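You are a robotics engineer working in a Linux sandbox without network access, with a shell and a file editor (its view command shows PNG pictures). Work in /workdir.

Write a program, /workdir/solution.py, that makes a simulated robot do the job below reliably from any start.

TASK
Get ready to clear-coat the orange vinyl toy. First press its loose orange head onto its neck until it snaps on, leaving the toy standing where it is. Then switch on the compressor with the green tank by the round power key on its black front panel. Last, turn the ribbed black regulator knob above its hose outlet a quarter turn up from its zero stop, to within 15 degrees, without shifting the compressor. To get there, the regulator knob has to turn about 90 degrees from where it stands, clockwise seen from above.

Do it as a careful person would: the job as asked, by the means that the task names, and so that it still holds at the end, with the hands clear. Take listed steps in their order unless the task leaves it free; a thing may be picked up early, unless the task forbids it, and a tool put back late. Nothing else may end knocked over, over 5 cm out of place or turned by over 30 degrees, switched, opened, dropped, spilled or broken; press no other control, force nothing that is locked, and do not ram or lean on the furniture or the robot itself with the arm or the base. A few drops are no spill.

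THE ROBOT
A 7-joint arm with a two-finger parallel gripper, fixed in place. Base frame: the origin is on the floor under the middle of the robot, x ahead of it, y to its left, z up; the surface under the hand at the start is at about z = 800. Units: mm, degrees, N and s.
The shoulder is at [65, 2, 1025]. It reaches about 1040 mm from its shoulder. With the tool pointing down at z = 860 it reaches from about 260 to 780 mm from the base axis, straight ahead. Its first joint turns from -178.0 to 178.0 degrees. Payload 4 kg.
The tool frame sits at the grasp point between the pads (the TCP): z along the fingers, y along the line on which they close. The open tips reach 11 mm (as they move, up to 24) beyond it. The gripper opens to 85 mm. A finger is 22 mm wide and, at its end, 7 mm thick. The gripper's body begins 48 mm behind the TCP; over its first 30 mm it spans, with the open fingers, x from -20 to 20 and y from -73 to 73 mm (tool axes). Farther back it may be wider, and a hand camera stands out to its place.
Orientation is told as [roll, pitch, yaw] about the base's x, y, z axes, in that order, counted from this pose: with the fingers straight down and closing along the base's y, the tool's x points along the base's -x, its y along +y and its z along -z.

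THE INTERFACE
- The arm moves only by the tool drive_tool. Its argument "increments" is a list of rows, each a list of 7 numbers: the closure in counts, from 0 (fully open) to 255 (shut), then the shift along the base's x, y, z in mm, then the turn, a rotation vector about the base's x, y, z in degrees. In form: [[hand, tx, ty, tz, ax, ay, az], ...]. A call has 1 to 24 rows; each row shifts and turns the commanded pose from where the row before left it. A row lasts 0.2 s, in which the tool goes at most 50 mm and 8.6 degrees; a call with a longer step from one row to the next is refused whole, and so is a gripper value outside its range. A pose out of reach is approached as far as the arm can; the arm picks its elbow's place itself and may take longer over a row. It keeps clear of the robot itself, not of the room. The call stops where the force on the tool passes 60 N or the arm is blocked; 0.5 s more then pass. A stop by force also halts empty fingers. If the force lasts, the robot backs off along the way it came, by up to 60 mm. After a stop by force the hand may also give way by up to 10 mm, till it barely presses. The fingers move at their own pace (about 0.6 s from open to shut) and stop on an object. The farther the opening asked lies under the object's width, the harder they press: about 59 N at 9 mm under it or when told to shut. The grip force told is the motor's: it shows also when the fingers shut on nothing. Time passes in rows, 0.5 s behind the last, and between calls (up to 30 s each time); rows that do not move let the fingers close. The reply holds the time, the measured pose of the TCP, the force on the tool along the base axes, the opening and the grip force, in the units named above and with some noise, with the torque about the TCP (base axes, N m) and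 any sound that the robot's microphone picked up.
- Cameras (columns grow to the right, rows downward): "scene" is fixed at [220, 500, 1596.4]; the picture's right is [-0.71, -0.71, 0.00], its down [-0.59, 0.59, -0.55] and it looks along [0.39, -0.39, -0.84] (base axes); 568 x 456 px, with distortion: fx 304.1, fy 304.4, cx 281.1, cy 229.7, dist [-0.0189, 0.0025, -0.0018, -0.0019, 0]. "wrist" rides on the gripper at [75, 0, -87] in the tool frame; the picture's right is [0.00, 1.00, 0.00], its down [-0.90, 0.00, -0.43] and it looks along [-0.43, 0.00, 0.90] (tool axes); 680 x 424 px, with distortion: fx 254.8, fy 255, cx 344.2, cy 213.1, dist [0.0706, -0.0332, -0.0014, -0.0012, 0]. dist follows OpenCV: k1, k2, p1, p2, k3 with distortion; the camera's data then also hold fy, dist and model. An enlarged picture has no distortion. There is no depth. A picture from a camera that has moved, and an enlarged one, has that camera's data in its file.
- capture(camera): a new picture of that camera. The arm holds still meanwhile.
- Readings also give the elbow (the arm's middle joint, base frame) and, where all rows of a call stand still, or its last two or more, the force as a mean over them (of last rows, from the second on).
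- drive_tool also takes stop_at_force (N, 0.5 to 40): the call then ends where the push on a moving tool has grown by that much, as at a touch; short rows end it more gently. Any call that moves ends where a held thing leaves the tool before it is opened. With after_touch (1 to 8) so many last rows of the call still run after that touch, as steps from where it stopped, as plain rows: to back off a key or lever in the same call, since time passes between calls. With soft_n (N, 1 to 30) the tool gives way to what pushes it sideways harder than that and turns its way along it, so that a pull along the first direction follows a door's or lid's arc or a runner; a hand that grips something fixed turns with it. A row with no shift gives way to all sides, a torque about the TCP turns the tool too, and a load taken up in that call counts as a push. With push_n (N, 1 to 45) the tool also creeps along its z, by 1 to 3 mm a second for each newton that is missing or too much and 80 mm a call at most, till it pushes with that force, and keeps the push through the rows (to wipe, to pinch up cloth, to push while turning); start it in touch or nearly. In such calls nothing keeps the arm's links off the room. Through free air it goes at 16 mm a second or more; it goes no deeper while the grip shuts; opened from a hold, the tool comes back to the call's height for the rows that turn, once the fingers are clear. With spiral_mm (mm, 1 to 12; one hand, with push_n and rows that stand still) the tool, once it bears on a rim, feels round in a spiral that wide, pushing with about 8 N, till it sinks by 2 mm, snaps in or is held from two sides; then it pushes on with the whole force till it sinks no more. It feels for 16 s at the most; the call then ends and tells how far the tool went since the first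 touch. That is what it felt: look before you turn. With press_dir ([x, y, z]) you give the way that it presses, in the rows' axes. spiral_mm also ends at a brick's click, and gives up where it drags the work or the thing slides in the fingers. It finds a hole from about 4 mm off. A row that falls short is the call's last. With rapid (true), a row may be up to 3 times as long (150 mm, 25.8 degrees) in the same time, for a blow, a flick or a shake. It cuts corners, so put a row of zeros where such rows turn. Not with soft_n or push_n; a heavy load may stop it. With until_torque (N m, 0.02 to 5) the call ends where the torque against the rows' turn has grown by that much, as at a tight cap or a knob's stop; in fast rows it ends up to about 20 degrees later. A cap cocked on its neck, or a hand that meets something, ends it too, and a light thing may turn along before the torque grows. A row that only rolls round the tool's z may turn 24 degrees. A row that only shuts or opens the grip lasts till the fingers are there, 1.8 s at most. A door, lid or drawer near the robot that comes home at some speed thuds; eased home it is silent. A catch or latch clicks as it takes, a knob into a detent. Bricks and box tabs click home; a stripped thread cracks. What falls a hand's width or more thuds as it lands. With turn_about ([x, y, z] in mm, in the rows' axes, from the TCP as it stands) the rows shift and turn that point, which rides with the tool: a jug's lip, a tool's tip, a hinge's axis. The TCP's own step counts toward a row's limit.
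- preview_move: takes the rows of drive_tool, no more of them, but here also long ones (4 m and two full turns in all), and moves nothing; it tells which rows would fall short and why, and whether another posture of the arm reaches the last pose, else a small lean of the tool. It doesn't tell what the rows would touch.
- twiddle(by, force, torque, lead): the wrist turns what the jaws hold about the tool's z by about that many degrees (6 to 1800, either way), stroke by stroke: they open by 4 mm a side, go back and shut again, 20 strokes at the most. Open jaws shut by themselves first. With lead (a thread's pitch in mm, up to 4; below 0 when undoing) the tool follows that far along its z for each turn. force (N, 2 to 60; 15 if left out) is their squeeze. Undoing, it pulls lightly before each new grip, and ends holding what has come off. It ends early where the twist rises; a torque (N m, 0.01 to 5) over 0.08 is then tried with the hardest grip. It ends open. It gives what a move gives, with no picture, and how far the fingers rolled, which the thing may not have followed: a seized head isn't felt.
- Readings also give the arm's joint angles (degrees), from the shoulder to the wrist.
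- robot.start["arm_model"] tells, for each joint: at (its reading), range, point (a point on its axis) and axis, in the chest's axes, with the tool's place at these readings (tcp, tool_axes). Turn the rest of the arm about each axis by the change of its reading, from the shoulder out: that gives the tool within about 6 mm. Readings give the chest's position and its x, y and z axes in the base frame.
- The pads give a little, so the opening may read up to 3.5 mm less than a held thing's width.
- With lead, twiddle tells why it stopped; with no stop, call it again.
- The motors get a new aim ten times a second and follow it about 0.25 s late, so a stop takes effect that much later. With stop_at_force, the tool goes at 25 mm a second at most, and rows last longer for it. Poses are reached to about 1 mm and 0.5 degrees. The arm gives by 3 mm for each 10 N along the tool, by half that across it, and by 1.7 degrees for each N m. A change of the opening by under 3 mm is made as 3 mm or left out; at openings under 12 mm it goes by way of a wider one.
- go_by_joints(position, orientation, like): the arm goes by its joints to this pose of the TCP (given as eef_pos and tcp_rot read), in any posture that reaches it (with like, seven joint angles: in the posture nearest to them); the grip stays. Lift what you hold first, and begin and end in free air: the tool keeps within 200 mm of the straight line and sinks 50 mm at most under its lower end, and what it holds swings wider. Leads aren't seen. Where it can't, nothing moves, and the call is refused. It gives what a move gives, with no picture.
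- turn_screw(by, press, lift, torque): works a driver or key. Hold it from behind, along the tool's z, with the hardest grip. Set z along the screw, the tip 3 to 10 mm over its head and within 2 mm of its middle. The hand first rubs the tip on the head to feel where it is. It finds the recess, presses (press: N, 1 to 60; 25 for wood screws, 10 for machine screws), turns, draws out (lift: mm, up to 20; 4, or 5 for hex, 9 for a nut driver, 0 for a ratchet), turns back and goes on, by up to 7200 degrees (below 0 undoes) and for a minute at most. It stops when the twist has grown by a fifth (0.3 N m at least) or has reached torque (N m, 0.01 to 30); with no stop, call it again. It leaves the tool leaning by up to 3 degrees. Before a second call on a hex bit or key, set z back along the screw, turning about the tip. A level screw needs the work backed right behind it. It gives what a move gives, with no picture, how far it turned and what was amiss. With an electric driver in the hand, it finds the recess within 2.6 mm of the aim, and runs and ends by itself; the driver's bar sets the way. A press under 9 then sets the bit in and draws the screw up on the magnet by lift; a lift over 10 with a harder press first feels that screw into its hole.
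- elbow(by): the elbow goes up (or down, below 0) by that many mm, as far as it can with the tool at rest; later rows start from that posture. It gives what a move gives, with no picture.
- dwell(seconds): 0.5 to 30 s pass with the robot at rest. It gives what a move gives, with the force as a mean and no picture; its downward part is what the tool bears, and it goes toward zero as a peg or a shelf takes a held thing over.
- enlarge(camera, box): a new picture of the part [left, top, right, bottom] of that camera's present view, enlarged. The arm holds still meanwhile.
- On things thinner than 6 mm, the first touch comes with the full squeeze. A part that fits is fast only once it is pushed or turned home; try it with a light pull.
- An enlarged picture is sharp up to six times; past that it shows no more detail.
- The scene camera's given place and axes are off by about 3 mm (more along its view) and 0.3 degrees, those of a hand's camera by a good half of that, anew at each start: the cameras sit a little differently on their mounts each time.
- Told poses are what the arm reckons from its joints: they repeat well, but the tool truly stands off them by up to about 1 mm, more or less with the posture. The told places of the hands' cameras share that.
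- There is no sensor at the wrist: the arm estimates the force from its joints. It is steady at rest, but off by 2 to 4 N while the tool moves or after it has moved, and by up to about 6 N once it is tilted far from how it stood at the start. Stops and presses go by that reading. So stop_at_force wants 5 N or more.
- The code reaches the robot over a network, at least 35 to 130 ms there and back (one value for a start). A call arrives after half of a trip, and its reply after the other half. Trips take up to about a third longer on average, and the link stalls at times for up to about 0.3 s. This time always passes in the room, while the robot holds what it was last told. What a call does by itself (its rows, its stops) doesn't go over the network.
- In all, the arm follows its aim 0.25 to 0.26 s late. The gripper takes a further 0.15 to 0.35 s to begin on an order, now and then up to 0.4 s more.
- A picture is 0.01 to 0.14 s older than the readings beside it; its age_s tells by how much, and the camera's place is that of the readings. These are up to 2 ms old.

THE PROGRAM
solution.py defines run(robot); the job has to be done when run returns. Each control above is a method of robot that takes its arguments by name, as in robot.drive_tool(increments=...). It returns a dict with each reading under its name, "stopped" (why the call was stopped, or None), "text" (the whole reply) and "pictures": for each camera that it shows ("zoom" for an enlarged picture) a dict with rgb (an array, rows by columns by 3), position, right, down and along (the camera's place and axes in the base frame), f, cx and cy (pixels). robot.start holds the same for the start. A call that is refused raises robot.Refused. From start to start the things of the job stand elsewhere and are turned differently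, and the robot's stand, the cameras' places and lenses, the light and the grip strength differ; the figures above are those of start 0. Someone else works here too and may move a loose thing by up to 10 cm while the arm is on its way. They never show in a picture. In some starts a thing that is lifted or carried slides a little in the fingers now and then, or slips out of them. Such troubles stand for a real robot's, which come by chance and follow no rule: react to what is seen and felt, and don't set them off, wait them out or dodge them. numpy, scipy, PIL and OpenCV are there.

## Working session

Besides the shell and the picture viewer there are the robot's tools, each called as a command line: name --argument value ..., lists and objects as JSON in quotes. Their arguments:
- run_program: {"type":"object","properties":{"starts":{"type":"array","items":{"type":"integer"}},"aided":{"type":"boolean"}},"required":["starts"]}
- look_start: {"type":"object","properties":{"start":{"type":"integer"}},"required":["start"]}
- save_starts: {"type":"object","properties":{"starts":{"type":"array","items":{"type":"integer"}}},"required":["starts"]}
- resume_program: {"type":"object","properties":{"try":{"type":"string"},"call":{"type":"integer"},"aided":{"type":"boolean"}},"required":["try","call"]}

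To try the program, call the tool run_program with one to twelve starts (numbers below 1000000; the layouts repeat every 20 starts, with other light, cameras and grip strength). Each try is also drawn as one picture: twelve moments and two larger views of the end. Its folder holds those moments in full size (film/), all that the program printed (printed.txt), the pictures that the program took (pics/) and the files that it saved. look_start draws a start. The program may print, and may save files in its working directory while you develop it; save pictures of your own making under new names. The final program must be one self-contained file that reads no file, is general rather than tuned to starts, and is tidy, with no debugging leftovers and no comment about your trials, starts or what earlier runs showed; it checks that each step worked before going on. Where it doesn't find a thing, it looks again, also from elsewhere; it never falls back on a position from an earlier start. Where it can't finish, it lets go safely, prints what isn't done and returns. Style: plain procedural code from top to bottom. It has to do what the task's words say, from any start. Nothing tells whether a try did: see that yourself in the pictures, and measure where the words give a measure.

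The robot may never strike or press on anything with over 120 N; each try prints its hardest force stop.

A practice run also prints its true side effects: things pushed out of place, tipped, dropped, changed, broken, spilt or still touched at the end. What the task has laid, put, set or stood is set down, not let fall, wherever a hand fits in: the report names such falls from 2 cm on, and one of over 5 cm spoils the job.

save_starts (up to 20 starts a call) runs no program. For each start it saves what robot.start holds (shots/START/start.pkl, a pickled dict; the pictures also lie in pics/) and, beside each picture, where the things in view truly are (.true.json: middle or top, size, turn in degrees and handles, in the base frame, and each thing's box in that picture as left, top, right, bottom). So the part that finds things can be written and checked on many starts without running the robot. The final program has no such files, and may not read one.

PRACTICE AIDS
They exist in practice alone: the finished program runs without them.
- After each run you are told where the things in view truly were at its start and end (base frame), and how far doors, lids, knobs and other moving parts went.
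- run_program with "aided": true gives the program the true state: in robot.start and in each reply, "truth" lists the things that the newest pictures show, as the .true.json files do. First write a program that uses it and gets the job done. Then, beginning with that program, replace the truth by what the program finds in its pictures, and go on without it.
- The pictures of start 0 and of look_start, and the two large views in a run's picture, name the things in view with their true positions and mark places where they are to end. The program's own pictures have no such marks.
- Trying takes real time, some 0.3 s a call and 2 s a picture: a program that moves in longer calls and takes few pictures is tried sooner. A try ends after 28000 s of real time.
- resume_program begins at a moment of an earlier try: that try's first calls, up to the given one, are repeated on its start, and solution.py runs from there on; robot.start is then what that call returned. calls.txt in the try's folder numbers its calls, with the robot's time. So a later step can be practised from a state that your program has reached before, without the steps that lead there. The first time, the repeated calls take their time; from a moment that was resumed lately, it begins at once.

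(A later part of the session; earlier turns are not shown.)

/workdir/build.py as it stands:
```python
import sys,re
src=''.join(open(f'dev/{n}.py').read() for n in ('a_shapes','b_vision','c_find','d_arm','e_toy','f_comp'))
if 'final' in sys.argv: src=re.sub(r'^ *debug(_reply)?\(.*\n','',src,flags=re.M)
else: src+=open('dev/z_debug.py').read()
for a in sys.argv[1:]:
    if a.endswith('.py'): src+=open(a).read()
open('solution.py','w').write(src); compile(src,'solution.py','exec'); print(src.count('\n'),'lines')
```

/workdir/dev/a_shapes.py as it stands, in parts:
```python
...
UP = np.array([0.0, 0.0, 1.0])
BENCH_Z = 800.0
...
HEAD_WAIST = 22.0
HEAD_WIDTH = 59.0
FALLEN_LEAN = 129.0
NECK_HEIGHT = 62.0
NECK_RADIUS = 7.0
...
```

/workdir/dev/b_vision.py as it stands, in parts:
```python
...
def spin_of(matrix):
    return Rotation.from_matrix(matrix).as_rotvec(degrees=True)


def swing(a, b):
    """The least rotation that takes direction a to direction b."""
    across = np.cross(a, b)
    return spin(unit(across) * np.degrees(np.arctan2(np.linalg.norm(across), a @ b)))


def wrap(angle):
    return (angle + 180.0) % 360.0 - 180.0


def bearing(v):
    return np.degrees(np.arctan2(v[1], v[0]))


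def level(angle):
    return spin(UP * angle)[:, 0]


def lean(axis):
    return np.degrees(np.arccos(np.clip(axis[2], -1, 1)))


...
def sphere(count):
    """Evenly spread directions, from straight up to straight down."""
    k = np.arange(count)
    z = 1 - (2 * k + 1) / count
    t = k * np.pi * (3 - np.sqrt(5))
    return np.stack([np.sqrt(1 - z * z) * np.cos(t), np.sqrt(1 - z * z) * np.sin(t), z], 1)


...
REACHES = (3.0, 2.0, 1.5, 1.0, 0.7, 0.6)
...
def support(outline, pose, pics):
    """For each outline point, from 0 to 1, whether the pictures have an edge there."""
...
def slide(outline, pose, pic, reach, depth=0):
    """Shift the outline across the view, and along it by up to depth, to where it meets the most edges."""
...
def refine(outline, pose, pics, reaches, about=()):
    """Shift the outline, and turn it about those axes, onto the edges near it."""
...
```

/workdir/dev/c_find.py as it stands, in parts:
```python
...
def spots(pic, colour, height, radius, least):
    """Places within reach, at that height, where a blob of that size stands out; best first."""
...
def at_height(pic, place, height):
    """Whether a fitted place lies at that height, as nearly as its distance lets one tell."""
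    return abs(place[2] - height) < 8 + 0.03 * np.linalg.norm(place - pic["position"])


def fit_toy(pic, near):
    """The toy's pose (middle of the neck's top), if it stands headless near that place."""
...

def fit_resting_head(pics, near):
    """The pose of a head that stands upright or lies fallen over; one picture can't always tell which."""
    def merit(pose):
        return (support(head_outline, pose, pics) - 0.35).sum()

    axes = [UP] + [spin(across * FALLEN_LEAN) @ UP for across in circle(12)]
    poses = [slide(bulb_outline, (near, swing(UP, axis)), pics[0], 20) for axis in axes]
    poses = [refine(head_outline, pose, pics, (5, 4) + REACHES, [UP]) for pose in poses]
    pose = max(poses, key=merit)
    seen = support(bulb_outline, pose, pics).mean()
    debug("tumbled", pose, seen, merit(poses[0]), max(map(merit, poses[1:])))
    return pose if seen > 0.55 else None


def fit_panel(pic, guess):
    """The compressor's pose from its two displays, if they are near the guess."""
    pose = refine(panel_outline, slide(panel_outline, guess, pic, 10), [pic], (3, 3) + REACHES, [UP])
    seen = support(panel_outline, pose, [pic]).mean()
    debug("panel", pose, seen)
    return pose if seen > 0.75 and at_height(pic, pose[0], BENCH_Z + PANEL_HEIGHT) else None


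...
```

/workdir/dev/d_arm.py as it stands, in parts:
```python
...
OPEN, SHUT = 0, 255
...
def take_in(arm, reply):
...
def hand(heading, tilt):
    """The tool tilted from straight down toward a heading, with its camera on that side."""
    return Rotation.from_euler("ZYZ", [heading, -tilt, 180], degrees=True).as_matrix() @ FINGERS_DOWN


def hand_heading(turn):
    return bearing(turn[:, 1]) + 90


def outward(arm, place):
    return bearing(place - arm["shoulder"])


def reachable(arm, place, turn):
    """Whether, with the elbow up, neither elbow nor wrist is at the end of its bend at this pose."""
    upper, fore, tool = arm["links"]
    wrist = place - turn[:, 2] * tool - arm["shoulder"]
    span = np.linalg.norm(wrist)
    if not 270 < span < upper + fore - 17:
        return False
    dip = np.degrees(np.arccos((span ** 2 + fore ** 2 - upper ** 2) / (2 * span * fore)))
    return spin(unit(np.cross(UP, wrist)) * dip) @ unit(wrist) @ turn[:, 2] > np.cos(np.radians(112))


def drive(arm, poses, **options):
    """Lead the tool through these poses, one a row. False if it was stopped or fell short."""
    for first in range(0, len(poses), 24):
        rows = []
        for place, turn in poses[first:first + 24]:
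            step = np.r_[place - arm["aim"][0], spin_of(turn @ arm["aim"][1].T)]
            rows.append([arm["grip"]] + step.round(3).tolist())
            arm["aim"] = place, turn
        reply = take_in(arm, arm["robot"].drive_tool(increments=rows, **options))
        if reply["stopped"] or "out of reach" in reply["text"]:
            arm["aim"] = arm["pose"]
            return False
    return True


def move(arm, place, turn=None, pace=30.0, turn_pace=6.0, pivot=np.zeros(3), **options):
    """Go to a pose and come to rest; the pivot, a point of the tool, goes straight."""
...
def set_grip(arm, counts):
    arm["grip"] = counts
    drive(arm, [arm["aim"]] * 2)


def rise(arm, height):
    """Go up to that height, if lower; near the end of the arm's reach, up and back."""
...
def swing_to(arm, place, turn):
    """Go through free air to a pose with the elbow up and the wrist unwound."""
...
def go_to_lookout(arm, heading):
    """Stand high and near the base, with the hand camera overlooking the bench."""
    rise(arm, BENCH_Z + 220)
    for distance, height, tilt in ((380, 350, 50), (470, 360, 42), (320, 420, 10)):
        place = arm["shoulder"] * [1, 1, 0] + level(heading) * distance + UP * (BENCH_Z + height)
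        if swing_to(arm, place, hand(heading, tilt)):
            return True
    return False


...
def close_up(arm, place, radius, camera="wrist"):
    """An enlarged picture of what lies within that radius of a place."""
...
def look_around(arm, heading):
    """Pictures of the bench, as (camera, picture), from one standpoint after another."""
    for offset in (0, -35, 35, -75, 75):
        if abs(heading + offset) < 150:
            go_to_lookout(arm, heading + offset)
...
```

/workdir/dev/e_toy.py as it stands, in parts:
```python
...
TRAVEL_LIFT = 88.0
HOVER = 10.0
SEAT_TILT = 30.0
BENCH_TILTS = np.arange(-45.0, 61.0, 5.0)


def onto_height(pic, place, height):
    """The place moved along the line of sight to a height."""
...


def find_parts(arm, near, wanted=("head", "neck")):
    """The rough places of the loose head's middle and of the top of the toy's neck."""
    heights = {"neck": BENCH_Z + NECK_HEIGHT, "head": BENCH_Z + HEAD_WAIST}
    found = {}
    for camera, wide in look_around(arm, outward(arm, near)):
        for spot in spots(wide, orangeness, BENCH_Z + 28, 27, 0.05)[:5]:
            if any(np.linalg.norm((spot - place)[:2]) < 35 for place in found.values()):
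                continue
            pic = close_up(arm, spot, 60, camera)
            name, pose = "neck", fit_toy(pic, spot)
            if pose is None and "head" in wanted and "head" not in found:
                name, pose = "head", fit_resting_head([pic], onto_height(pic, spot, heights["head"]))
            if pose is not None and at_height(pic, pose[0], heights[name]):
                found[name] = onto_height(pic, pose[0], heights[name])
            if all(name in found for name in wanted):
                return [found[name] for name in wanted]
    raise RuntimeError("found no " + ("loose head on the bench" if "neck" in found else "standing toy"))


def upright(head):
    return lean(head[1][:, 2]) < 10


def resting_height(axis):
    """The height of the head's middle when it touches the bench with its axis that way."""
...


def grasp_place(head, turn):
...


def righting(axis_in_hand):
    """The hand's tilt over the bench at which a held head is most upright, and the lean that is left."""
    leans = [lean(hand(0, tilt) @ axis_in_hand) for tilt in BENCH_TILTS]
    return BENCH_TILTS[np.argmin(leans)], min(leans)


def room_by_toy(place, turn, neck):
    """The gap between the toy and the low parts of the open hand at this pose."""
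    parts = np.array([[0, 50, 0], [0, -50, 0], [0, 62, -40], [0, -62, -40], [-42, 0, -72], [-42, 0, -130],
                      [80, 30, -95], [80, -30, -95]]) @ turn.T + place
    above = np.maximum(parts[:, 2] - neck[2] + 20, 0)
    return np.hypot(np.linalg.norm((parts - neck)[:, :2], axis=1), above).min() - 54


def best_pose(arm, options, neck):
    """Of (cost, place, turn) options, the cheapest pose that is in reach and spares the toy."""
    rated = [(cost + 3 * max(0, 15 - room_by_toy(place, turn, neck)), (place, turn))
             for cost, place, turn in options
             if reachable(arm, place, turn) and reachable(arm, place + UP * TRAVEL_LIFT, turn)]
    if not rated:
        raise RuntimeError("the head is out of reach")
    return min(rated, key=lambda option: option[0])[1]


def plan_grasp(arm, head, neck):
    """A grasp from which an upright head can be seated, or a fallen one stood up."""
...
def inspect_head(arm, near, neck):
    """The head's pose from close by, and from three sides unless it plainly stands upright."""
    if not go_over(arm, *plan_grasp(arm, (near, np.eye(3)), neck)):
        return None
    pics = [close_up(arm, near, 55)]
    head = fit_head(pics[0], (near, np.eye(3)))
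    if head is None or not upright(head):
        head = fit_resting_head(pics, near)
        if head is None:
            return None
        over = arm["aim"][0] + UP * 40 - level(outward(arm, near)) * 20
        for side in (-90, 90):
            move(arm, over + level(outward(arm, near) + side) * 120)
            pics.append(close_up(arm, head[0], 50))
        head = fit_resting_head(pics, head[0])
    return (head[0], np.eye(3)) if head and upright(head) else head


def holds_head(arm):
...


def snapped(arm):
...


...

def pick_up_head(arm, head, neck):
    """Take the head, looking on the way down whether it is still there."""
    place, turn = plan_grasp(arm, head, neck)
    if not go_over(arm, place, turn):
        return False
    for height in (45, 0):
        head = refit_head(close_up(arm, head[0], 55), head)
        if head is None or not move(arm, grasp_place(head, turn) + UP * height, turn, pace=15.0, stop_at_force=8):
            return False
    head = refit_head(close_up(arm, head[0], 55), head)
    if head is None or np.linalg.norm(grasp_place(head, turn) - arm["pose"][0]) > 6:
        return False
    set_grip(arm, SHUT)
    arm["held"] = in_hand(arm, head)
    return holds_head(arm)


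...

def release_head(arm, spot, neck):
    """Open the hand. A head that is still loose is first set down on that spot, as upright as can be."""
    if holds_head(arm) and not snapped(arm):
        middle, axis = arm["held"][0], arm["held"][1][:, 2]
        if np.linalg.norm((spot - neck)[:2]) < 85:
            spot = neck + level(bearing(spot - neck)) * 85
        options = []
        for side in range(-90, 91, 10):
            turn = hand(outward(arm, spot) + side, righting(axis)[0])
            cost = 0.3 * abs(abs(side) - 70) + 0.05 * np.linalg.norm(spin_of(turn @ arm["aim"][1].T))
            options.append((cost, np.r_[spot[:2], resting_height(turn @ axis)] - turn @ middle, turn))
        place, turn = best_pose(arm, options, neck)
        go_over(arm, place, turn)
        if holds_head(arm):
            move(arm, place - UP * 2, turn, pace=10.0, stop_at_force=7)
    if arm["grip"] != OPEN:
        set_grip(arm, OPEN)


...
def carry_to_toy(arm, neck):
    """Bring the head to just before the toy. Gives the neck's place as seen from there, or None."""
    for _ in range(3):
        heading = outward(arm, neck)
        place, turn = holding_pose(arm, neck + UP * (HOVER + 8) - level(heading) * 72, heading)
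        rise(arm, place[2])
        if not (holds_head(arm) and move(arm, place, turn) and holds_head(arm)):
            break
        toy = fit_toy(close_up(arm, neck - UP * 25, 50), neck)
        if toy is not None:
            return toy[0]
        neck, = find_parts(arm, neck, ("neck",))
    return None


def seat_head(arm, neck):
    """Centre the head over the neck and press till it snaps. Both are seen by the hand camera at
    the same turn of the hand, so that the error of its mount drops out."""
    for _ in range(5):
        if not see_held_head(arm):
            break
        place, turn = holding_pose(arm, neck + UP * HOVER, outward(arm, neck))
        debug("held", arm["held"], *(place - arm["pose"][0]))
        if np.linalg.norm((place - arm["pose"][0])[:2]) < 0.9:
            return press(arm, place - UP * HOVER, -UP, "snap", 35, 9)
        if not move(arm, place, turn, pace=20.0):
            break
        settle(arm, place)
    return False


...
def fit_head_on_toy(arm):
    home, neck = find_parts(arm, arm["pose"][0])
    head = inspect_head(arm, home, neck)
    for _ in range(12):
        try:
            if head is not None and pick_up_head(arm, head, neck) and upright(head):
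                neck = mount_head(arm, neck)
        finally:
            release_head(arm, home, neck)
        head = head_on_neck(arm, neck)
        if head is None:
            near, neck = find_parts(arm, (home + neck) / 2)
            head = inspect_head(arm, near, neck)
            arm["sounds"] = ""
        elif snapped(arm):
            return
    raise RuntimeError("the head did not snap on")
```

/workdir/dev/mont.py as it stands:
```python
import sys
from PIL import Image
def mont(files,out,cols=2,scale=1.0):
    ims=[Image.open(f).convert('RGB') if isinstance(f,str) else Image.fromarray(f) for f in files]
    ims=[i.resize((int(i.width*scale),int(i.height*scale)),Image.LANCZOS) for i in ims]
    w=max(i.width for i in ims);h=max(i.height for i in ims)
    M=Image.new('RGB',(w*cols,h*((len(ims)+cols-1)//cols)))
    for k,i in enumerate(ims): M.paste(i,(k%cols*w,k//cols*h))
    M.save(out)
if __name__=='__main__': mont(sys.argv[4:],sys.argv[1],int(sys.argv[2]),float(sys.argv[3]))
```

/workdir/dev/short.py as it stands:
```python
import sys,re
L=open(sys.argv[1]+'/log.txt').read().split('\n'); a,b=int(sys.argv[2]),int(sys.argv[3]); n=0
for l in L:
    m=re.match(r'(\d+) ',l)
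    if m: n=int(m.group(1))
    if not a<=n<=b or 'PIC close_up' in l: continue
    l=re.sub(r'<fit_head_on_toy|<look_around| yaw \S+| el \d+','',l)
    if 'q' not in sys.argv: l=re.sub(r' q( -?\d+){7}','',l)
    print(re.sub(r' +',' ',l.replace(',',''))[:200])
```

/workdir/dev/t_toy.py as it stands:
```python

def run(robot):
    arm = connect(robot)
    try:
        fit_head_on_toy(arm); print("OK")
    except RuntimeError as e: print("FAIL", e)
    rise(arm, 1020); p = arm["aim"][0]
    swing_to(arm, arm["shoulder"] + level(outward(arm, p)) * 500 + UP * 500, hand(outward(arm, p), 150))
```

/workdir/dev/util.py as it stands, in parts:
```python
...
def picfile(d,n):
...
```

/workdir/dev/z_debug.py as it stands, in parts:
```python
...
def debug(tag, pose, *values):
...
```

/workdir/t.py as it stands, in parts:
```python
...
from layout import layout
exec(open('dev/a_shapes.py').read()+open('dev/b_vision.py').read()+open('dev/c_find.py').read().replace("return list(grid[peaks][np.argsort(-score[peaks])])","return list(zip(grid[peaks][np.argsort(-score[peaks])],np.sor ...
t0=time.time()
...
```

View /tmp/m.png

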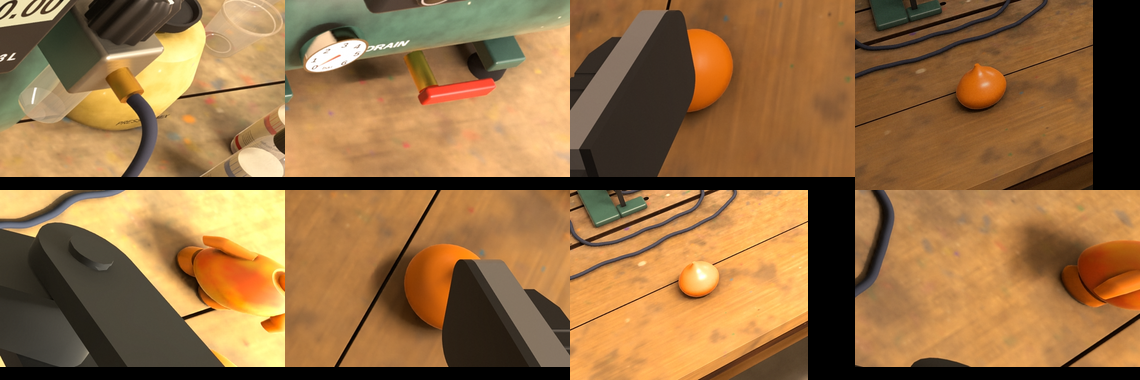

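```bash
cd /workdir && python3 - <<'E'
p='dev/c_find.py'; s=open(p).read()
s=s.replace('''max(map(merit, poses[1:])))
    return pose if seen > 0.55 else None''','''max(map(merit, poses[1:])))
    return pose if seen > 0.62 else None''')
open(p,'w').write(s)
p='dev/e_toy.py'; s=open(p).read()
a=s.index('def find_parts'); b=s.index('def upright')
s=s[:a]+'''def find_parts(arm, near, head_too=True):
    """The rough places of the loose head's middle and of the top of the toy's neck."""
    def by_toy(place):
        return neck is not None and np.linalg.norm((place - neck)[:2]) < 35

    heads, neck = [], None
    for camera, wide in look_around(arm, outward(arm, near)):
        for spot in spots(wide, orangeness, BENCH_Z + 28, 27, 0.05)[:5]:
            if by_toy(spot):
                continue
            pic = close_up(arm, spot, 60, camera)
            toy = fit_toy(pic, spot) if neck is None else None
            if toy is not None:
                neck = onto_height(pic, toy[0], BENCH_Z + NECK_HEIGHT)
                heads = [place for place in heads if not by_toy(place)]
            elif head_too and not heads:
                head = fit_resting_head([pic], onto_height(pic, spot, BENCH_Z + HEAD_WAIST))
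                if head is not None and at_height(pic, head[0], BENCH_Z + HEAD_WAIST):
                    heads = [onto_height(pic, head[0], BENCH_Z + HEAD_WAIST)]
            if neck is not None and (heads or not head_too):
                return (heads[0] if heads else None), neck
    raise RuntimeError("found no " + ("standing toy" if neck is None else "loose head on the bench"))


'''+s[b:]
s=s.replace('neck, = find_parts(arm, neck, ("neck",))','_, neck = find_parts(arm, neck, head_too=False)')
open(p,'w').write(s)
E
cat > dev/t_drop.py <<'E'

_carry = carry_to_toy
_dropped = []
def carry_to_toy(arm, neck):
    if len(_dropped) < 2:
        _dropped.append(1)
        rise(arm, 890)
        p, t = arm["aim"]
        rng = np.random.default_rng(int(abs(p[0] * 10)))
        move(arm, p, hand(hand_heading(t) + rng.uniform(-70, 70), -25))
        arm["grip"] = OPEN
        move(arm, p + level(rng.uniform(0, 180)) * 20, pace=8.0)
        set_grip(arm, SHUT)
        return None
    return _carry(arm, neck)
E
python3 build.py dev/t_toy.py dev/t_drop.py
```

```text
1131 lines
```

run_program --starts '[118,119,125,132]'

```text
start 118: the program ran to its end; ended at 293 s after 210 calls; force stops 0; side effects: toy orange/cap tipped; picture: runs/017_start118/film.png
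truly, at the start (base frame, mm): orange vinyl toy middle [609.0, 141.0, 831.0], turned -152.0 degrees; compressor power key middle [369.0, 636.0, 965.0], slid to -0.0 (shut 0.0, open 2.0); regulator knob middle [500.0, 641.0, 984.0], turned to 0.0 degrees (shut 0.0, open 280.0); spray trigger middle [450.0, 475.0, 897.0], slid to -0.0 (shut 0.0, open 3.0); whole airbrush middle [450.0, 464.0, 877.0], turned 0.0 degrees; orange toy head middle [490.0, 180.0, 828.0], turned 0.0 degrees; air hose middle [452.0, 445.0, 813.0]
truly, at the end (base frame, mm): orange vinyl toy middle [609.0, 141.0, 831.0], turned -152.0 degrees; compressor power key middle [369.0, 636.0, 965.0], slid to -0.0 (shut 0.0, open 2.0); regulator knob middle [500.0, 641.0, 984.0], turned to 0.0 degrees (shut 0.0, open 280.0)
truly, parts that move: compressor power key slides from 0 (shut) to 2 (open) mm: -0 at the start, -0 to -0 on the way, -0 at the end; regulator knob turns from 0 (shut) to 280 (open) degrees: 0 at the start, 0 to 0 on the way, 0 at the end; spray trigger slides from 0 (shut) to 3 (open) mm: -0 at the start, -0 to -0 on the way, -0 at the end; drain lever turns from 0 (shut) to 90 (open) degrees: -0 at the start, -0 to -0 on the way, -0 at the end
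FAIL the head did not snap on

start 119: the program ran to its end; ended at 172 s after 112 calls; force stops 0; side effects: none; picture: runs/017_start119/film.png
truly, at the start (base frame, mm): orange vinyl toy middle [726.0, 255.0, 831.0], turned 79.0 degrees; compressor power key middle [369.0, 586.0, 965.0], slid to -0.0 (shut 0.0, open 2.0); regulator knob middle [500.0, 591.0, 984.0], turned to 0.0 degrees (shut 0.0, open 280.0)
truly, at the end (base frame, mm): orange vinyl toy middle [726.0, 255.0, 831.0], turned 79.0 degrees; compressor power key middle [369.0, 586.0, 965.0], slid to -0.0 (shut 0.0, open 2.0); regulator knob middle [500.0, 591.0, 984.0], turned to 0.0 degrees (shut 0.0, open 280.0)
truly, parts that move: compressor power key slides from 0 (shut) to 2 (open) mm: -0 at the start, -0 to -0 on the way, -0 at the end; regulator knob turns from 0 (shut) to 280 (open) degrees: 0 at the start, 0 to 0 on the way, 0 at the end; spray trigger slides from 0 (shut) to 3 (open) mm: -0 at the start, -0 to -0 on the way, -0 at the end; drain lever turns from 0 (shut) to 90 (open) degrees: -0 at the start, -0 to -0 on the way, -0 at the end
FAIL found no loose head on the bench

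start 125: the program ran to its end; ended at 208 s after 171 calls; force stops 0; side effects: none; picture: runs/017_start125/film.png
truly, at the start (base frame, mm): orange vinyl toy middle [590.0, 154.0, 831.0], turned -81.0 degrees; compressor power key middle [369.0, 586.0, 965.0], slid to -0.0 (shut 0.0, open 2.0); regulator knob middle [500.0, 591.0, 984.0], turned to 0.0 degrees (shut 0.0, open 280.0); orange toy head middle [490.0, 130.0, 828.0], turned 0.0 degrees
truly, at the end (base frame, mm): orange vinyl toy middle [590.0, 154.0, 831.0], turned -81.0 degrees; regulator knob middle [500.0, 591.0, 984.0], turned to 0.0 degrees (shut 0.0, open 280.0)
truly, parts that move: compressor power key slides from 0 (shut) to 2 (open) mm: -0 at the start, -0 to -0 on the way, -0 at the end; regulator knob turns from 0 (shut) to 280 (open) degrees: 0 at the start, 0 to 0 on the way, 0 at the end; spray trigger slides from 0 (shut) to 3 (open) mm: -0 at the start, -0 to -0 on the way, -0 at the end; drain lever turns from 0 (shut) to 90 (open) degrees: -0 at the start, -0 to -0 on the way, -0 at the end
FAIL the head did not snap on

start 132: the program ran to its end; ended at 334 s after 220 calls; force stops 0; side effects: none; picture: runs/017_start132/film.png
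truly, at the start (base frame, mm): orange vinyl toy middle [677.0, -420.0, 831.0], turned 112.0 degrees; compressor power key middle [711.0, 189.0, 965.0], slid to -0.0 (shut 0.0, open 2.0); regulator knob middle [807.0, 100.0, 984.0], turned to 0.0 degrees (shut 0.0, open 280.0); orange toy head middle [474.0, -219.0, 828.0], turned -45.0 degrees
truly, at the end (base frame, mm): orange vinyl toy middle [677.0, -420.0, 831.0], turned 112.0 degrees; compressor power key middle [711.0, 189.0, 965.0], slid to -0.0 (shut 0.0, open 2.0); regulator knob middle [807.0, 100.0, 984.0], turned to 0.0 degrees (shut 0.0, open 280.0)
truly, parts that move: compressor power key slides from 0 (shut) to 2 (open) mm: -0 at the start, -0 to -0 on the way, -0 at the end; regulator knob turns from 0 (shut) to 280 (open) degrees: 0 at the start, 0 to 0 on the way, 0 at the end; drain lever turns from 0 (shut) to 90 (open) degrees: -0 at the start, -0 to -0 on the way, -0 at the end; spray trigger slides from 0 (shut) to 3 (open) mm: -0 at the start, -0 to -0 on the way, -0 at the end
FAIL the head did not snap on
```

```bash
cd /workdir && cat > dev/story.py <<'E'
import sys,re
L=open(sys.argv[1]+'/log.txt').read().split('\n'); out=[]; who=''
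for l in L:
    if ' PIC close_up' in l: who=l.split()[0]+' '+l.split()[3][:7]
    elif l.startswith(('# head','# refit','# tumb')):
        v=re.sub(r' yaw \S+','',l[2:]); 
        if 'head_on' in who: continue
        if 'find_pa' in who and float(v.split('@')[1].split()[1])<0.5: continue
        out.append(who+' '+re.sub(r'(\d)\.\d?(?=[ \]@])',r'\1',re.sub(' +',' ',v)))
    elif 'set_grip' in l or 'stopped' in l or 'out of' in l or 'heard' in l:
        m=re.match(r'(\d+) \S+ (\S+) (\[.*?\]) (\[.*?\]).* w (\S+).*? el \d+(.*)',l); out.append(' '.join([m[1],m[2][:20],re.sub(r'\.\d|,','',m[3]+m[4]),'w',m[5],m[6][:60]]))
print('\n'.join(out[int(sys.argv[2]):int(sys.argv[3])]))
E
for s in 118 119 125 132; do echo == $s; python3 dev/story.py runs/017_start$s 6 23; done
```

```text
== 118
18 set_grip<carry_to_to [467 183 889][0 -24 -131] w 0.0  
19 set_grip<release_hea [467 183 889][0 -24 -131] w 85.2  
28 find_pa tumbled [445 161 823 ] lean 0@0 0.86 54.60 20.85
30 inspect head [444 161 818] lean 0@126 0.97 0.75
32 pick_up refit [444 161 820] lean 0@0 0.95
34 pick_up refit [444 161 819] lean 0@0 0.97
36 pick_up refit [444 161 819] lean 0@0 0.97
37 set_grip<pick_up_hea [444 161 824][-0 30 -167] w 58.8  
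41 set_grip<carry_to_to [457 176 890][0 -24 -167] w 0.0  
42 set_grip<release_hea [457 176 890][0 -24 -167] w 85.2  
51 find_pa tumbled [331 121 818] lean 129@172 0.78 -4.00 48.36
53 inspect head [331 122 799] lean 15@-100 0.39 0.35
53 inspect tumbled [331 122 820] lean 129@176 0.98 -3.57 57.56
57 inspect tumbled [331 123 819] lean 129@175 0.80 -31.87 134.99
59 pick_up refit [332 122 820] lean 129@175 0.97
61 pick_up refit [332 122 820] lean 129@175 0.94
63 pick_up refit [332 122 819] lean 129@175 0.90
== 119
23 set_grip<carry_to_to [478 145 890][0 -24 -171] w 0.0  
24 set_grip<release_hea [478 145 890][0 -24 -171] w 84.7  
31 find_pa tumbled [435 126 827] lean 0@0 0.87 56.03 16.92
33 inspect head [436 126 823] lean 0@-150 0.94 0.80
36 pick_up refit [436 126 823] lean 0@0 0.92
38 pick_up refit [435 126 822] lean 0@0 0.94
40 pick_up refit [435 126 822] lean 0@0 0.90
41 set_grip<pick_up_hea [435 126 825][0 25 -161] w 58.5  
45 set_grip<carry_to_to [422 141 890][0 -25 -136] w 0.0  
46 set_grip<release_hea [422 141 890][0 -25 -136] w 85.1  
54 find_pa tumbled [327 55 829] lean 129@-31 0.72 -4.58 36.80
57 inspect head [319 53 808] lean 21@-85 0.45 0.42
57 inspect tumbled [320 51 824] lean 129@-146 0.93 3.12 52.54
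61 inspect tumbled [320 51 824 ] lean 129@-147 0.73 -36.14 107.58
65 pick_up refit [319 52 823] lean 129@-147 0.86
67 pick_up refit [319 52 823] lean 129@-147 0.95
69 pick_up refit [319 53 823] lean 129@-147 0.94
== 125
17 set_grip<carry_to_to [472 144 890][0 -25 -179] w 0.0  
18 set_grip<release_hea [472 144 890][0 -25 -179] w 85.1  
25 find_pa tumbled [438 125 826] lean 129@-18 0.66 21.37 30.46
27 inspect head [436 126 810] lean 24@6 0.51 0.21
27 inspect tumbled [435 128 819] lean 129@148 0.62 12.73 24.47
36 find_pa tumbled [438 125 826] lean 129@-19 0.63 17.11 28.43
38 inspect head [436 126 811] lean 25@0 0.53 0.31
38 inspect tumbled [436 128 819] lean 129@143 0.64 11.06 26.38
42 inspect tumbled [436 127 817 ] lean 129@135 0.57 -2.54 47.87
51 find_pa tumbled [438 125 826] lean 129@-19 0.60 19.05 25.45
53 find_pa tumbled [438 126 815] lean 129@167 0.81 -3.13 30.21
55 inspect head [436 126 810] lean 25@6 0.50 0.29
55 inspect tumbled [435 128 819] lean 129@148 0.59 16.98 21.83
64 find_pa tumbled [438 125 826] lean 129@-18 0.66 18.81 30.44
66 inspect head [436 126 811] lean 25@5 0.52 0.27
66 inspect tumbled [435 128 818] lean 129@143 0.60 15.28 22.78
75 find_pa tumbled [438 125 827] lean 129@-18 0.67 18.40 31.42
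== 132
24 set_grip<carry_to_to [474 -197 890][-0 -24 151] w 0.0  
25 set_grip<release_hea [474 -197 890][-0 -24 151] w 85.2  
32 find_pa tumbled [ 418 -178 826] lean 0@0 0.82 52.07 26.71
34 inspect head [ 419 -177 822] lean 0@89 0.96 0.90
36 pick_up refit [ 419 -177 822] lean 0@0 0.97
38 pick_up refit [ 419 -177 822] lean 0@0 0.98
40 pick_up refit [ 419 -177 823] lean 0@0 0.91
41 set_grip<pick_up_hea [418 -176 824][0 25 153] w 57.6  
45 set_grip<carry_to_to [423 -157 889][0 -25 93] w 0.0  
46 set_grip<release_hea [423 -157 889][0 -25 93] w 85.2  
55 find_pa tumbled [410 7 823] lean 129@-88 0.71 -16.69 41.45
57 inspect head [404 9 820] lean 25@-85 0.27 0.35
57 inspect tumbled [404 7 824] lean 129@-88 0.96 1.15 64.49
61 inspect tumbled [405 7 824 ] lean 129@-89 0.81 -14.41 138.52
65 pick_up refit [404 5 822] lean 129@-89 0.86
67 pick_up refit [404 5 823] lean 129@-89 0.93
69 pick_up refit [404 5 823] lean 129@-89 0.87
```

```bash
cd /workdir && for s in 118 119 132; do echo == $s; python3 dev/story.py runs/017_start$s 23 200 | grep -v -E "refit|inspect head|find_pa" | head -9; done; python3 dev/short.py runs/017_start118 64 70 q | cut -c1-190; cd dev; python3 -c "
from util import *
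d='/workdir/runs/017_start125'
mont([picfile(d,n) for n in (25,27,40,42)],'/tmp/m.png',4,0.45)"
```

```text
== 118
64 set_grip<pick_up_hea [331 122 826][0 60 144] w 55.9  
65 move<rise<go_over [330 123 934][0 60 144] w 55.9  ["out of reach, approached as far as the arm can: row 5 (ro
69 set_grip<release_hea [488 182 823][-0 -45 -87] w 85.2  
80 inspect tumbled [485 180 818] lean 129@135 0.59 18.40 22.26
91 inspect tumbled [485 180 818] lean 129@135 0.62 17.91 24.51
102 inspect tumbled [485 180 818] lean 129@135 0.62 5.19 24.46
113 inspect tumbled [485 180 818] lean 129@138 0.67 18.14 29.43
117 inspect tumbled [486 179 815] lean 129@132 0.62 16.58 61.69
128 inspect tumbled [485 180 818] lean 129@136 0.63 17.68 25.34
== 119
70 set_grip<pick_up_hea [318 51 827][0 60 -108] w 48.3  
72 move<go_over<release [473 123 926][1 -33 -95] w 47.9  ['out of reach, approached as far as the arm can: row 17 (r
73 move<release_head<fi [474 121 922][1 -33 -95] w 47.9  ['out of reach, approached as far as the arm can: row 2 (ro
74 set_grip<release_hea [474 121 922][1 -33 -95] w 84.7  ['heard: thud']
76 move<rise<head_on_ne [473 120 993][2 -32 -95] w 84.7  ['out of reach, approached as far as the arm can: row 3 (ro
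== 132
70 set_grip<pick_up_hea [404 3 827][0 59 -88] w 58.3  
74 move<release_head<fi [483 -215 826][-0 -44 -137] w 58.3  ["stopped in row 13: the force on the tool changed by as mu
75 set_grip<release_hea [483 -215 826][-0 -44 -137] w 85.2  
84 inspect tumbled [ 479 -224 821 ] lean 129@-140 0.70 25.23 31.61
88 inspect tumbled [ 479 -224 821] lean 129@68 0.57 11.50 48.90
97 inspect tumbled [ 479 -224 821] lean 129@-140 0.69 25.00 31.09
101 inspect tumbled [ 478 -224 821] lean 129@68 0.57 5.43 49.59
110 inspect tumbled [ 480 -223 822] lean 129@49 0.66 15.89 31.79
114 inspect tumbled [ 479 -225 821] lean 129@67 0.59 27.68 54.54
64 99.3 set_grip<pick_up_head [331.3 122.8 826.5] [0.4 60.1 144.6] F [-1. 0. -1.7] w 55.9 53.9 q 99 53 27 137 60 37 -174 
65 100.9 move<rise<go_over [330.9 123.0 934.0] [0.4 60.1 144.6] F [ 0. 0.1 -2.1] w 55.9 54.0 q 100 31 28 136 53 55 -155 ["out of reach approached as far as the arm can: row 5 (row 5: the arm
# refused 
66 106.3 move<go_over<release_head [478.9 178.7 914.2] [8.4 -41.1 -98.9] F [ 0.7 -0.2 -0.3] w 55.9 52.9 q 43 45 0 78 31 86 30 
67 107.7 move<go_over<release_head [488.6 183.1 913.9] [-0.4 -45.0 -87.7] F [-1.2 0.4 -1.4] w 55.9 54.4 q 42 49 -1 73 32 91 38 
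68 112.2 move<release_head [488.4 182.7 824.0] [-0.3 -45.1 -87.7] F [ 0.7 -0.3 -0.2] w 55.9 53.5 q 43 56 -1 76 32 82 33 
69 113.8 set_grip<release_head [488.3 182.9 823.8] [-0.3 -45.1 -87.7] F [ 0.6 -0.4 -0.3] w 85.2 0.1 q 43 56 -1 76 32 82 33 
70 116.0 move<rise<head_on_neck [488.4 182.6 953.3] [-0.3 -45.1 -87.7] F [-0.6 -2.1 -0.7] w 85.2 0.0 q 42 46 -1 71 32 95 41 
```

View /tmp/m.png

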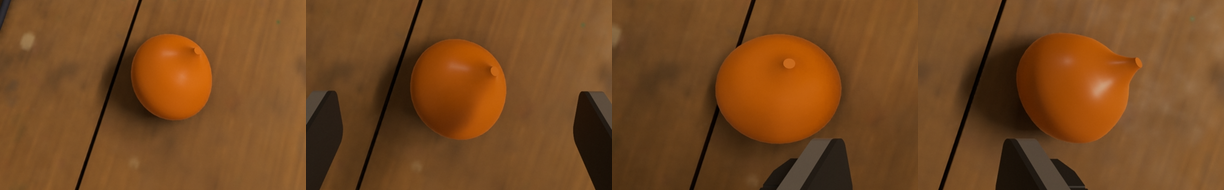

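```bash
cd /workdir && cat > solution.py <<'E'
def run(robot):
    for rows in ([[255,0,0,100,0,0,0],[255,-200,0,0,0,0,0]], [[255,-200,0,100,0,0,0],[255,0,0,0,0,0,120],[255,0,0,0,0,0,120]], [[255,-520,0,100,0,-50,0]]):
        r=robot.preview_move(increments=rows); print({k:v for k,v in r.items() if k=='text' or len(str(v))<30})
E
```

```text
(no output)
```

resume_program --try "runs/015_start108" --call 51

```text
start 108: the program ran to its end; ended at 73 s after 3 calls; force stops 0; side effects: toy orange/cap is still touched; picture: runs/018_start108/film.png
truly, at the start (base frame, mm): orange vinyl toy middle [694.0, 65.0, 831.0], turned -74.0 degrees; compressor power key middle [419.0, 586.0, 965.0], slid to -0.0 (shut 0.0, open 2.0); regulator knob middle [550.0, 591.0, 984.0], turned to 0.0 degrees (shut 0.0, open 280.0); spray trigger middle [500.0, 425.0, 897.0], slid to -0.0 (shut 0.0, open 3.0); whole airbrush middle [500.0, 414.0, 877.0], turned 0.0 degrees; orange toy head middle [540.0, 130.0, 828.0], turned 0.0 degrees
truly, at the end (base frame, mm): orange vinyl toy middle [694.0, 65.0, 831.0], turned -74.0 degrees; regulator knob middle [550.0, 591.0, 984.0], turned to 0.0 degrees (shut 0.0, open 280.0); orange toy head middle [693.0, 65.0, 894.0], turned -9.0 degrees; air hose middle [502.0, 395.0, 813.0]; whole airbrush middle [500.0, 414.0, 877.0], turned 0.0 degrees; airbrush stand middle [490.0, 425.0, 846.0], turned 0.0 degrees
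truly, parts that move: compressor power key slides from 0 (shut) to 2 (open) mm: -0 at the start, -0 to -0 on the way, -0 at the end; regulator knob turns from 0 (shut) to 280 (open) degrees: 0 at the start, 0 to 0 on the way, 0 at the end; spray trigger slides from 0 (shut) to 3 (open) mm: -0 at the start, -0 to -0 on the way, -0 at the end
{'stopped': None, 'text': 'every row is in reach', 'every row is in reach': '', 'pictures': {}}
{'stopped': None, 'text': 'would fall short: row 3 (row 3: joint 6, 7 at its end (1 is at the shoulder); short by 1.0 mm and 8.0 degrees; another posture of the arm reaches the last pose)', 'pictures': {}}
{'stopped': None, 'text': 'would fall short: row 1 (row 1: joint 4 at its end (1 is at the shoulder); short by 305.0 mm and 29.0 degrees; no clear posture reaches the last pose from here)', 'pictures': {}}
```

```bash
cd /workdir && python3 - <<'E'
p='dev/c_find.py'; s=open(p).read()
a=s.index('def fit_resting_head'); b=s.index('def fit_panel(')
s=s[:a]+'''def fit_resting_head(pics, near):
    """The head's pose on the bench, however it leans. One picture can't always tell to from fro."""
    def merit(pose):
        return (support(head_outline, pose, pics) - 0.35).sum() - 1000 * (lean(pose[1][:, 2]) > MOST_LEAN)

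    poses = [(near, swing(UP, axis)) for axis in sphere(40) if lean(axis) < MOST_LEAN]
    poses = [slide(bulb_outline, pose, pics[0], 20) for pose in poses]
    poses = sorted((refine(head_outline, p, pics, (6, 4, 2.5, 1.5), p[1].T[:2]) for p in poses), key=merit)
    pose = max((refine(head_outline, p, pics, REACHES, p[1].T[:2]) for p in poses[-6:]), key=merit)
    seen = support(bulb_outline, pose, pics).mean()
    debug("tumbled", pose, seen)
    return pose if seen > 0.62 else None


'''+s[b:]
open(p,'w').write(s)
p='dev/a_shapes.py'; s=open(p).read()
s=s.replace("FALLEN_LEAN = 129.0\n","MOST_LEAN = 140.0\n")
open(p,'w').write(s)

p='dev/e_toy.py'; s=open(p).read()
s=s.replace("BENCH_TILTS = np.arange(-45.0, 61.0, 5.0)\n","BENCH_TILTS = np.arange(-45.0, 61.0, 7.5)\n")
a=s.index('def righting'); b=s.index('def room_by_toy')
s=s[:a]+'''def seating_turn(arm, axis, neck):
    """The hand's turn at the toy that stands a head upright, given the head's axis in the hand."""
    turn = hand(outward(arm, neck), SEAT_TILT)
    return swing(turn @ axis, UP) @ turn


def can_seat(arm, axis, neck):
    beyond = neck + UP * (HEAD_WAIST + HOVER) + level(outward(arm, neck)) * 5
    return lean(hand(0, SEAT_TILT) @ axis) < 32 and reachable(arm, beyond, seating_turn(arm, axis, neck))


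'''+s[b:]
a=s.index('def best_pose'); b=s.index('    pics = [close_up(arm, near, 55)]')
s=s[:a]+'''def way_over(arm, place, turn):
    """Poses that lead to travelling height over a pose. A wide turn is made with the fingers
    straight down, and the way round that keeps the wrist within its range."""
    way = []
    if np.linalg.norm(spin_of(turn @ arm["aim"][1].T)) > 70:
        ends = [(outward(arm, p), wrap(hand_heading(t) - outward(arm, p))) for p, t in (arm["aim"], (place, turn))]
        for heading, side in np.linspace(*ends, 4):
            way.append((out_from_base(arm, heading, 430, 160), hand(heading + side, 0)))
    return way + [(place + UP * TRAVEL_LIFT, turn)]


def go_over(arm, options, neck):
    """Of (cost, place, turn) options, go over the cheapest that is in reach and spares the toy."""
    rise(arm, BENCH_Z + HEAD_WAIST + TRAVEL_LIFT)
    options = [(cost + 3 * max(0, 15 - room_by_toy(place, turn, neck)), place, turn)
               for cost, place, turn in options if reachable(arm, place, turn)]
    for _, place, turn in sorted(options, key=lambda option: option[0]):
        way = way_over(arm, place, turn)
        if passable(arm, way + [(place + UP * 40, turn), (place, turn)]):
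            if all(move(arm, *pose) for pose in way):
                return place, turn
    raise RuntimeError("the head is out of reach")


def grasps(arm, head, neck):
    """Ways to take the head: best so that it can be seated at once, else so that it can be stood up."""
    ups = np.array([UP @ hand(0, tilt) for tilt in BENCH_TILTS])
    for tilt in BENCH_TILTS:
        for side in range(-160, 161, 10):
            turn = hand(outward(arm, head[0]) + side, tilt)
            axis = head[1][:, 2] @ turn
            cost = lean(hand(0, SEAT_TILT) @ axis) + 60 * abs(axis[1]) + 0.2 * abs(side)
            if not can_seat(arm, axis, neck):
                cost += 100 + 3 * np.degrees(np.arccos(min(1, max(ups @ axis))))
            yield cost, grasp_place(head, turn), turn


def inspect_head(arm, near, neck):
    """The head's pose from close by, and from three sides unless it plainly stands upright."""
    go_over(arm, grasps(arm, (near, np.eye(3)), neck), neck)
'''+s[b:]
s=s.replace('''    place, turn = plan_grasp(arm, head, neck)
    if not go_over(arm, place, turn):
        return False
''','''    _, turn = go_over(arm, grasps(arm, head, neck), neck)
''')
a=s.index('def release_head'); b=s.index('def carry_to_toy')
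s=s[:a]+'''def put_downs(arm, spot):
    """Ways to set the held head down on a spot, the more upright the better."""
    middle, axis = arm["held"][0], arm["held"][1][:, 2]
    for tilt in BENCH_TILTS:
        for side in range(-90, 91, 15):
            turn = hand(outward(arm, spot) + side, tilt)
            place = np.r_[spot[:2], resting_height(turn @ axis)] - turn @ middle
            yield lean(turn @ axis) + 0.05 * abs(side), place, turn


def release_head(arm, spot, neck):
    """Open the hand. A head that is still loose is first set down on that spot."""
    if holds_head(arm) and not snapped(arm):
        if np.linalg.norm((spot - neck)[:2]) < 85:
            spot = neck + level(bearing(spot - neck)) * 85
        place, turn = go_over(arm, put_downs(arm, spot), neck)
        for _ in range(2):
            if holds_head(arm) and arm["pose"][0][2] > place[2] + 8:
                move(arm, place - UP * 2, turn, pace=10.0, stop_at_force=7)
    if arm["grip"] != OPEN:
        set_grip(arm, OPEN)


def holding_pose(arm, neck, back, up):
    """The tool's pose at which the held head stands upright, its foot so far before and over the neck."""
    turn = seating_turn(arm, arm["held"][1][:, 2], neck)
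    return neck - level(outward(arm, neck)) * back + UP * (up + HEAD_WAIST) - turn @ arm["held"][0], turn


'''+s[b:]
s=s.replace('''        heading = outward(arm, neck)
        place, turn = holding_pose(arm, neck + UP * (HOVER + 8) - level(heading) * 72, heading)
''','''        if not can_seat(arm, arm["held"][1][:, 2], neck):
            break
        place, turn = holding_pose(arm, neck, 72, HOVER + 8)
''')
s=s.replace("holding_pose(arm, neck + UP * HOVER, outward(arm, neck))","holding_pose(arm, neck, 0, HOVER)")
s=s.replace("pick_up_head(arm, head, neck) and upright(head):","pick_up_head(arm, head, neck):")
open(p,'w').write(s)

p='dev/d_arm.py'; s=open(p).read()
a=s.index('def drive'); b=s.index('        if reply["stopped"] or')
s=s[:a]+'''def rows_through(arm, poses):
    return [[arm["grip"]] + np.r_[b[0] - a[0], spin_of(b[1] @ a[1].T)].round(3).tolist()
            for a, b in zip([arm["aim"]] + poses, poses)]


def passable(arm, poses):
    return "fall short" not in arm["robot"].preview_move(increments=rows_through(arm, poses))["text"]


def drive(arm, poses, **options):
    """Lead the tool through these poses, one a row. False if it was stopped or fell short."""
    for first in range(0, len(poses), 24):
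        batch = poses[first:first + 24]
        reply = take_in(arm, arm["robot"].drive_tool(increments=rows_through(arm, batch), **options))
        arm["aim"] = batch[-1]
'''+s[b:]
s=s.replace('''def reachable(''','''def out_from_base(arm, heading, distance, height):
    return arm["shoulder"] * [1, 1, 0] + level(heading) * distance + UP * (BENCH_Z + height)


def reachable(''')
s=s.replace('''        place = arm["shoulder"] * [1, 1, 0] + level(heading) * distance + UP * (BENCH_Z + height)
        if swing_to(arm, place, hand(heading, tilt)):''','''        if swing_to(arm, out_from_base(arm, heading, distance, height), hand(heading, tilt)):''')
open(p,'w').write(s)
E
python3 build.py dev/t_toy.py dev/t_drop.py
```

```text
1147 lines
```

run_program --starts '[118,119,125,132]'

```text
start 118: the program ran to its end; ended at 197 s after 124 calls; force stops 0; side effects: none; picture: runs/019_start118/film.png
truly, at the start (base frame, mm): orange vinyl toy middle [609.0, 141.0, 831.0], turned -152.0 degrees; compressor power key middle [369.0, 636.0, 965.0], slid to -0.0 (shut 0.0, open 2.0); regulator knob middle [500.0, 641.0, 984.0], turned to 0.0 degrees (shut 0.0, open 280.0); spray trigger middle [450.0, 475.0, 897.0], slid to -0.0 (shut 0.0, open 3.0); whole airbrush middle [450.0, 464.0, 877.0], turned 0.0 degrees; orange toy head middle [490.0, 180.0, 828.0], turned 0.0 degrees; air hose middle [452.0, 445.0, 813.0]
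truly, at the end (base frame, mm): orange vinyl toy middle [608.0, 139.0, 831.0], turned -152.0 degrees; compressor power key middle [369.0, 636.0, 965.0], slid to -0.0 (shut 0.0, open 2.0)
truly, parts that move: compressor power key slides from 0 (shut) to 2 (open) mm: -0 at the start, -0 to -0 on the way, -0 at the end; regulator knob turns from 0 (shut) to 280 (open) degrees: 0 at the start, 0 to 0 on the way, 0 at the end; spray trigger slides from 0 (shut) to 3 (open) mm: -0 at the start, -0 to -0 on the way, -0 at the end; drain lever turns from 0 (shut) to 90 (open) degrees: -0 at the start, -0 to -0 on the way, -0 at the end
OK

start 119: the program ran to its end; ended at 219 s after 131 calls; force stops 0; side effects: none; picture: runs/019_start119/film.png
truly, at the start (base frame, mm): orange vinyl toy middle [726.0, 255.0, 831.0], turned 79.0 degrees; compressor power key middle [369.0, 586.0, 965.0], slid to -0.0 (shut 0.0, open 2.0); regulator knob middle [500.0, 591.0, 984.0], turned to 0.0 degrees (shut 0.0, open 280.0)
truly, at the end (base frame, mm): orange vinyl toy middle [724.0, 256.0, 831.0], turned 79.0 degrees; compressor power key middle [369.0, 586.0, 965.0], slid to -0.0 (shut 0.0, open 2.0); regulator knob middle [500.0, 591.0, 984.0], turned to 0.0 degrees (shut 0.0, open 280.0)
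truly, parts that move: compressor power key slides from 0 (shut) to 2 (open) mm: -0 at the start, -0 to -0 on the way, -0 at the end; regulator knob turns from 0 (shut) to 280 (open) degrees: 0 at the start, 0 to 0 on the way, 0 at the end; spray trigger slides from 0 (shut) to 3 (open) mm: -0 at the start, -0 to -0 on the way, -0 at the end; drain lever turns from 0 (shut) to 90 (open) degrees: -0 at the start, -0 to -0 on the way, -0 at the end
OK

start 125: the program ran to its end; ended at 145 s after 92 calls; force stops 0; side effects: none; picture: runs/019_start125/film.png
truly, at the start (base frame, mm): orange vinyl toy middle [590.0, 154.0, 831.0], turned -81.0 degrees; compressor power key middle [369.0, 586.0, 965.0], slid to -0.0 (shut 0.0, open 2.0); regulator knob middle [500.0, 591.0, 984.0], turned to 0.0 degrees (shut 0.0, open 280.0); orange toy head middle [490.0, 130.0, 828.0], turned 0.0 degrees
truly, at the end (base frame, mm): orange vinyl toy middle [589.0, 154.0, 831.0], turned -80.0 degrees; regulator knob middle [500.0, 591.0, 984.0], turned to 0.0 degrees (shut 0.0, open 280.0)
truly, parts that move: compressor power key slides from 0 (shut) to 2 (open) mm: -0 at the start, -0 to -0 on the way, -0 at the end; regulator knob turns from 0 (shut) to 280 (open) degrees: 0 at the start, 0 to 0 on the way, 0 at the end; spray trigger slides from 0 (shut) to 3 (open) mm: -0 at the start, -0 to -0 on the way, -0 at the end; drain lever turns from 0 (shut) to 90 (open) degrees: -0 at the start, -0 to -0 on the way, -0 at the end
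OK

start 132: the program ran to its end; ended at 151 s after 95 calls; force stops 0; side effects: none; picture: runs/019_start132/film.png
truly, at the start (base frame, mm): orange vinyl toy middle [677.0, -420.0, 831.0], turned 112.0 degrees; compressor power key middle [711.0, 189.0, 965.0], slid to -0.0 (shut 0.0, open 2.0); regulator knob middle [807.0, 100.0, 984.0], turned to 0.0 degrees (shut 0.0, open 280.0); orange toy head middle [474.0, -219.0, 828.0], turned -45.0 degrees
truly, at the end (base frame, mm): orange vinyl toy middle [676.0, -419.0, 831.0], turned 113.0 degrees; compressor power key middle [711.0, 189.0, 965.0], slid to -0.0 (shut 0.0, open 2.0); regulator knob middle [807.0, 100.0, 984.0], turned to 0.0 degrees (shut 0.0, open 280.0)
truly, parts that move: compressor power key slides from 0 (shut) to 2 (open) mm: -0 at the start, -0 to -0 on the way, -0 at the end; regulator knob turns from 0 (shut) to 280 (open) degrees: 0 at the start, 0 to 0 on the way, 0 at the end; spray trigger slides from 0 (shut) to 3 (open) mm: -0 at the start, -0 to -0 on the way, -0 at the end; drain lever turns from 0 (shut) to 90 (open) degrees: -0 at the start, -0 to -0 on the way, -0 at the end
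OK
```

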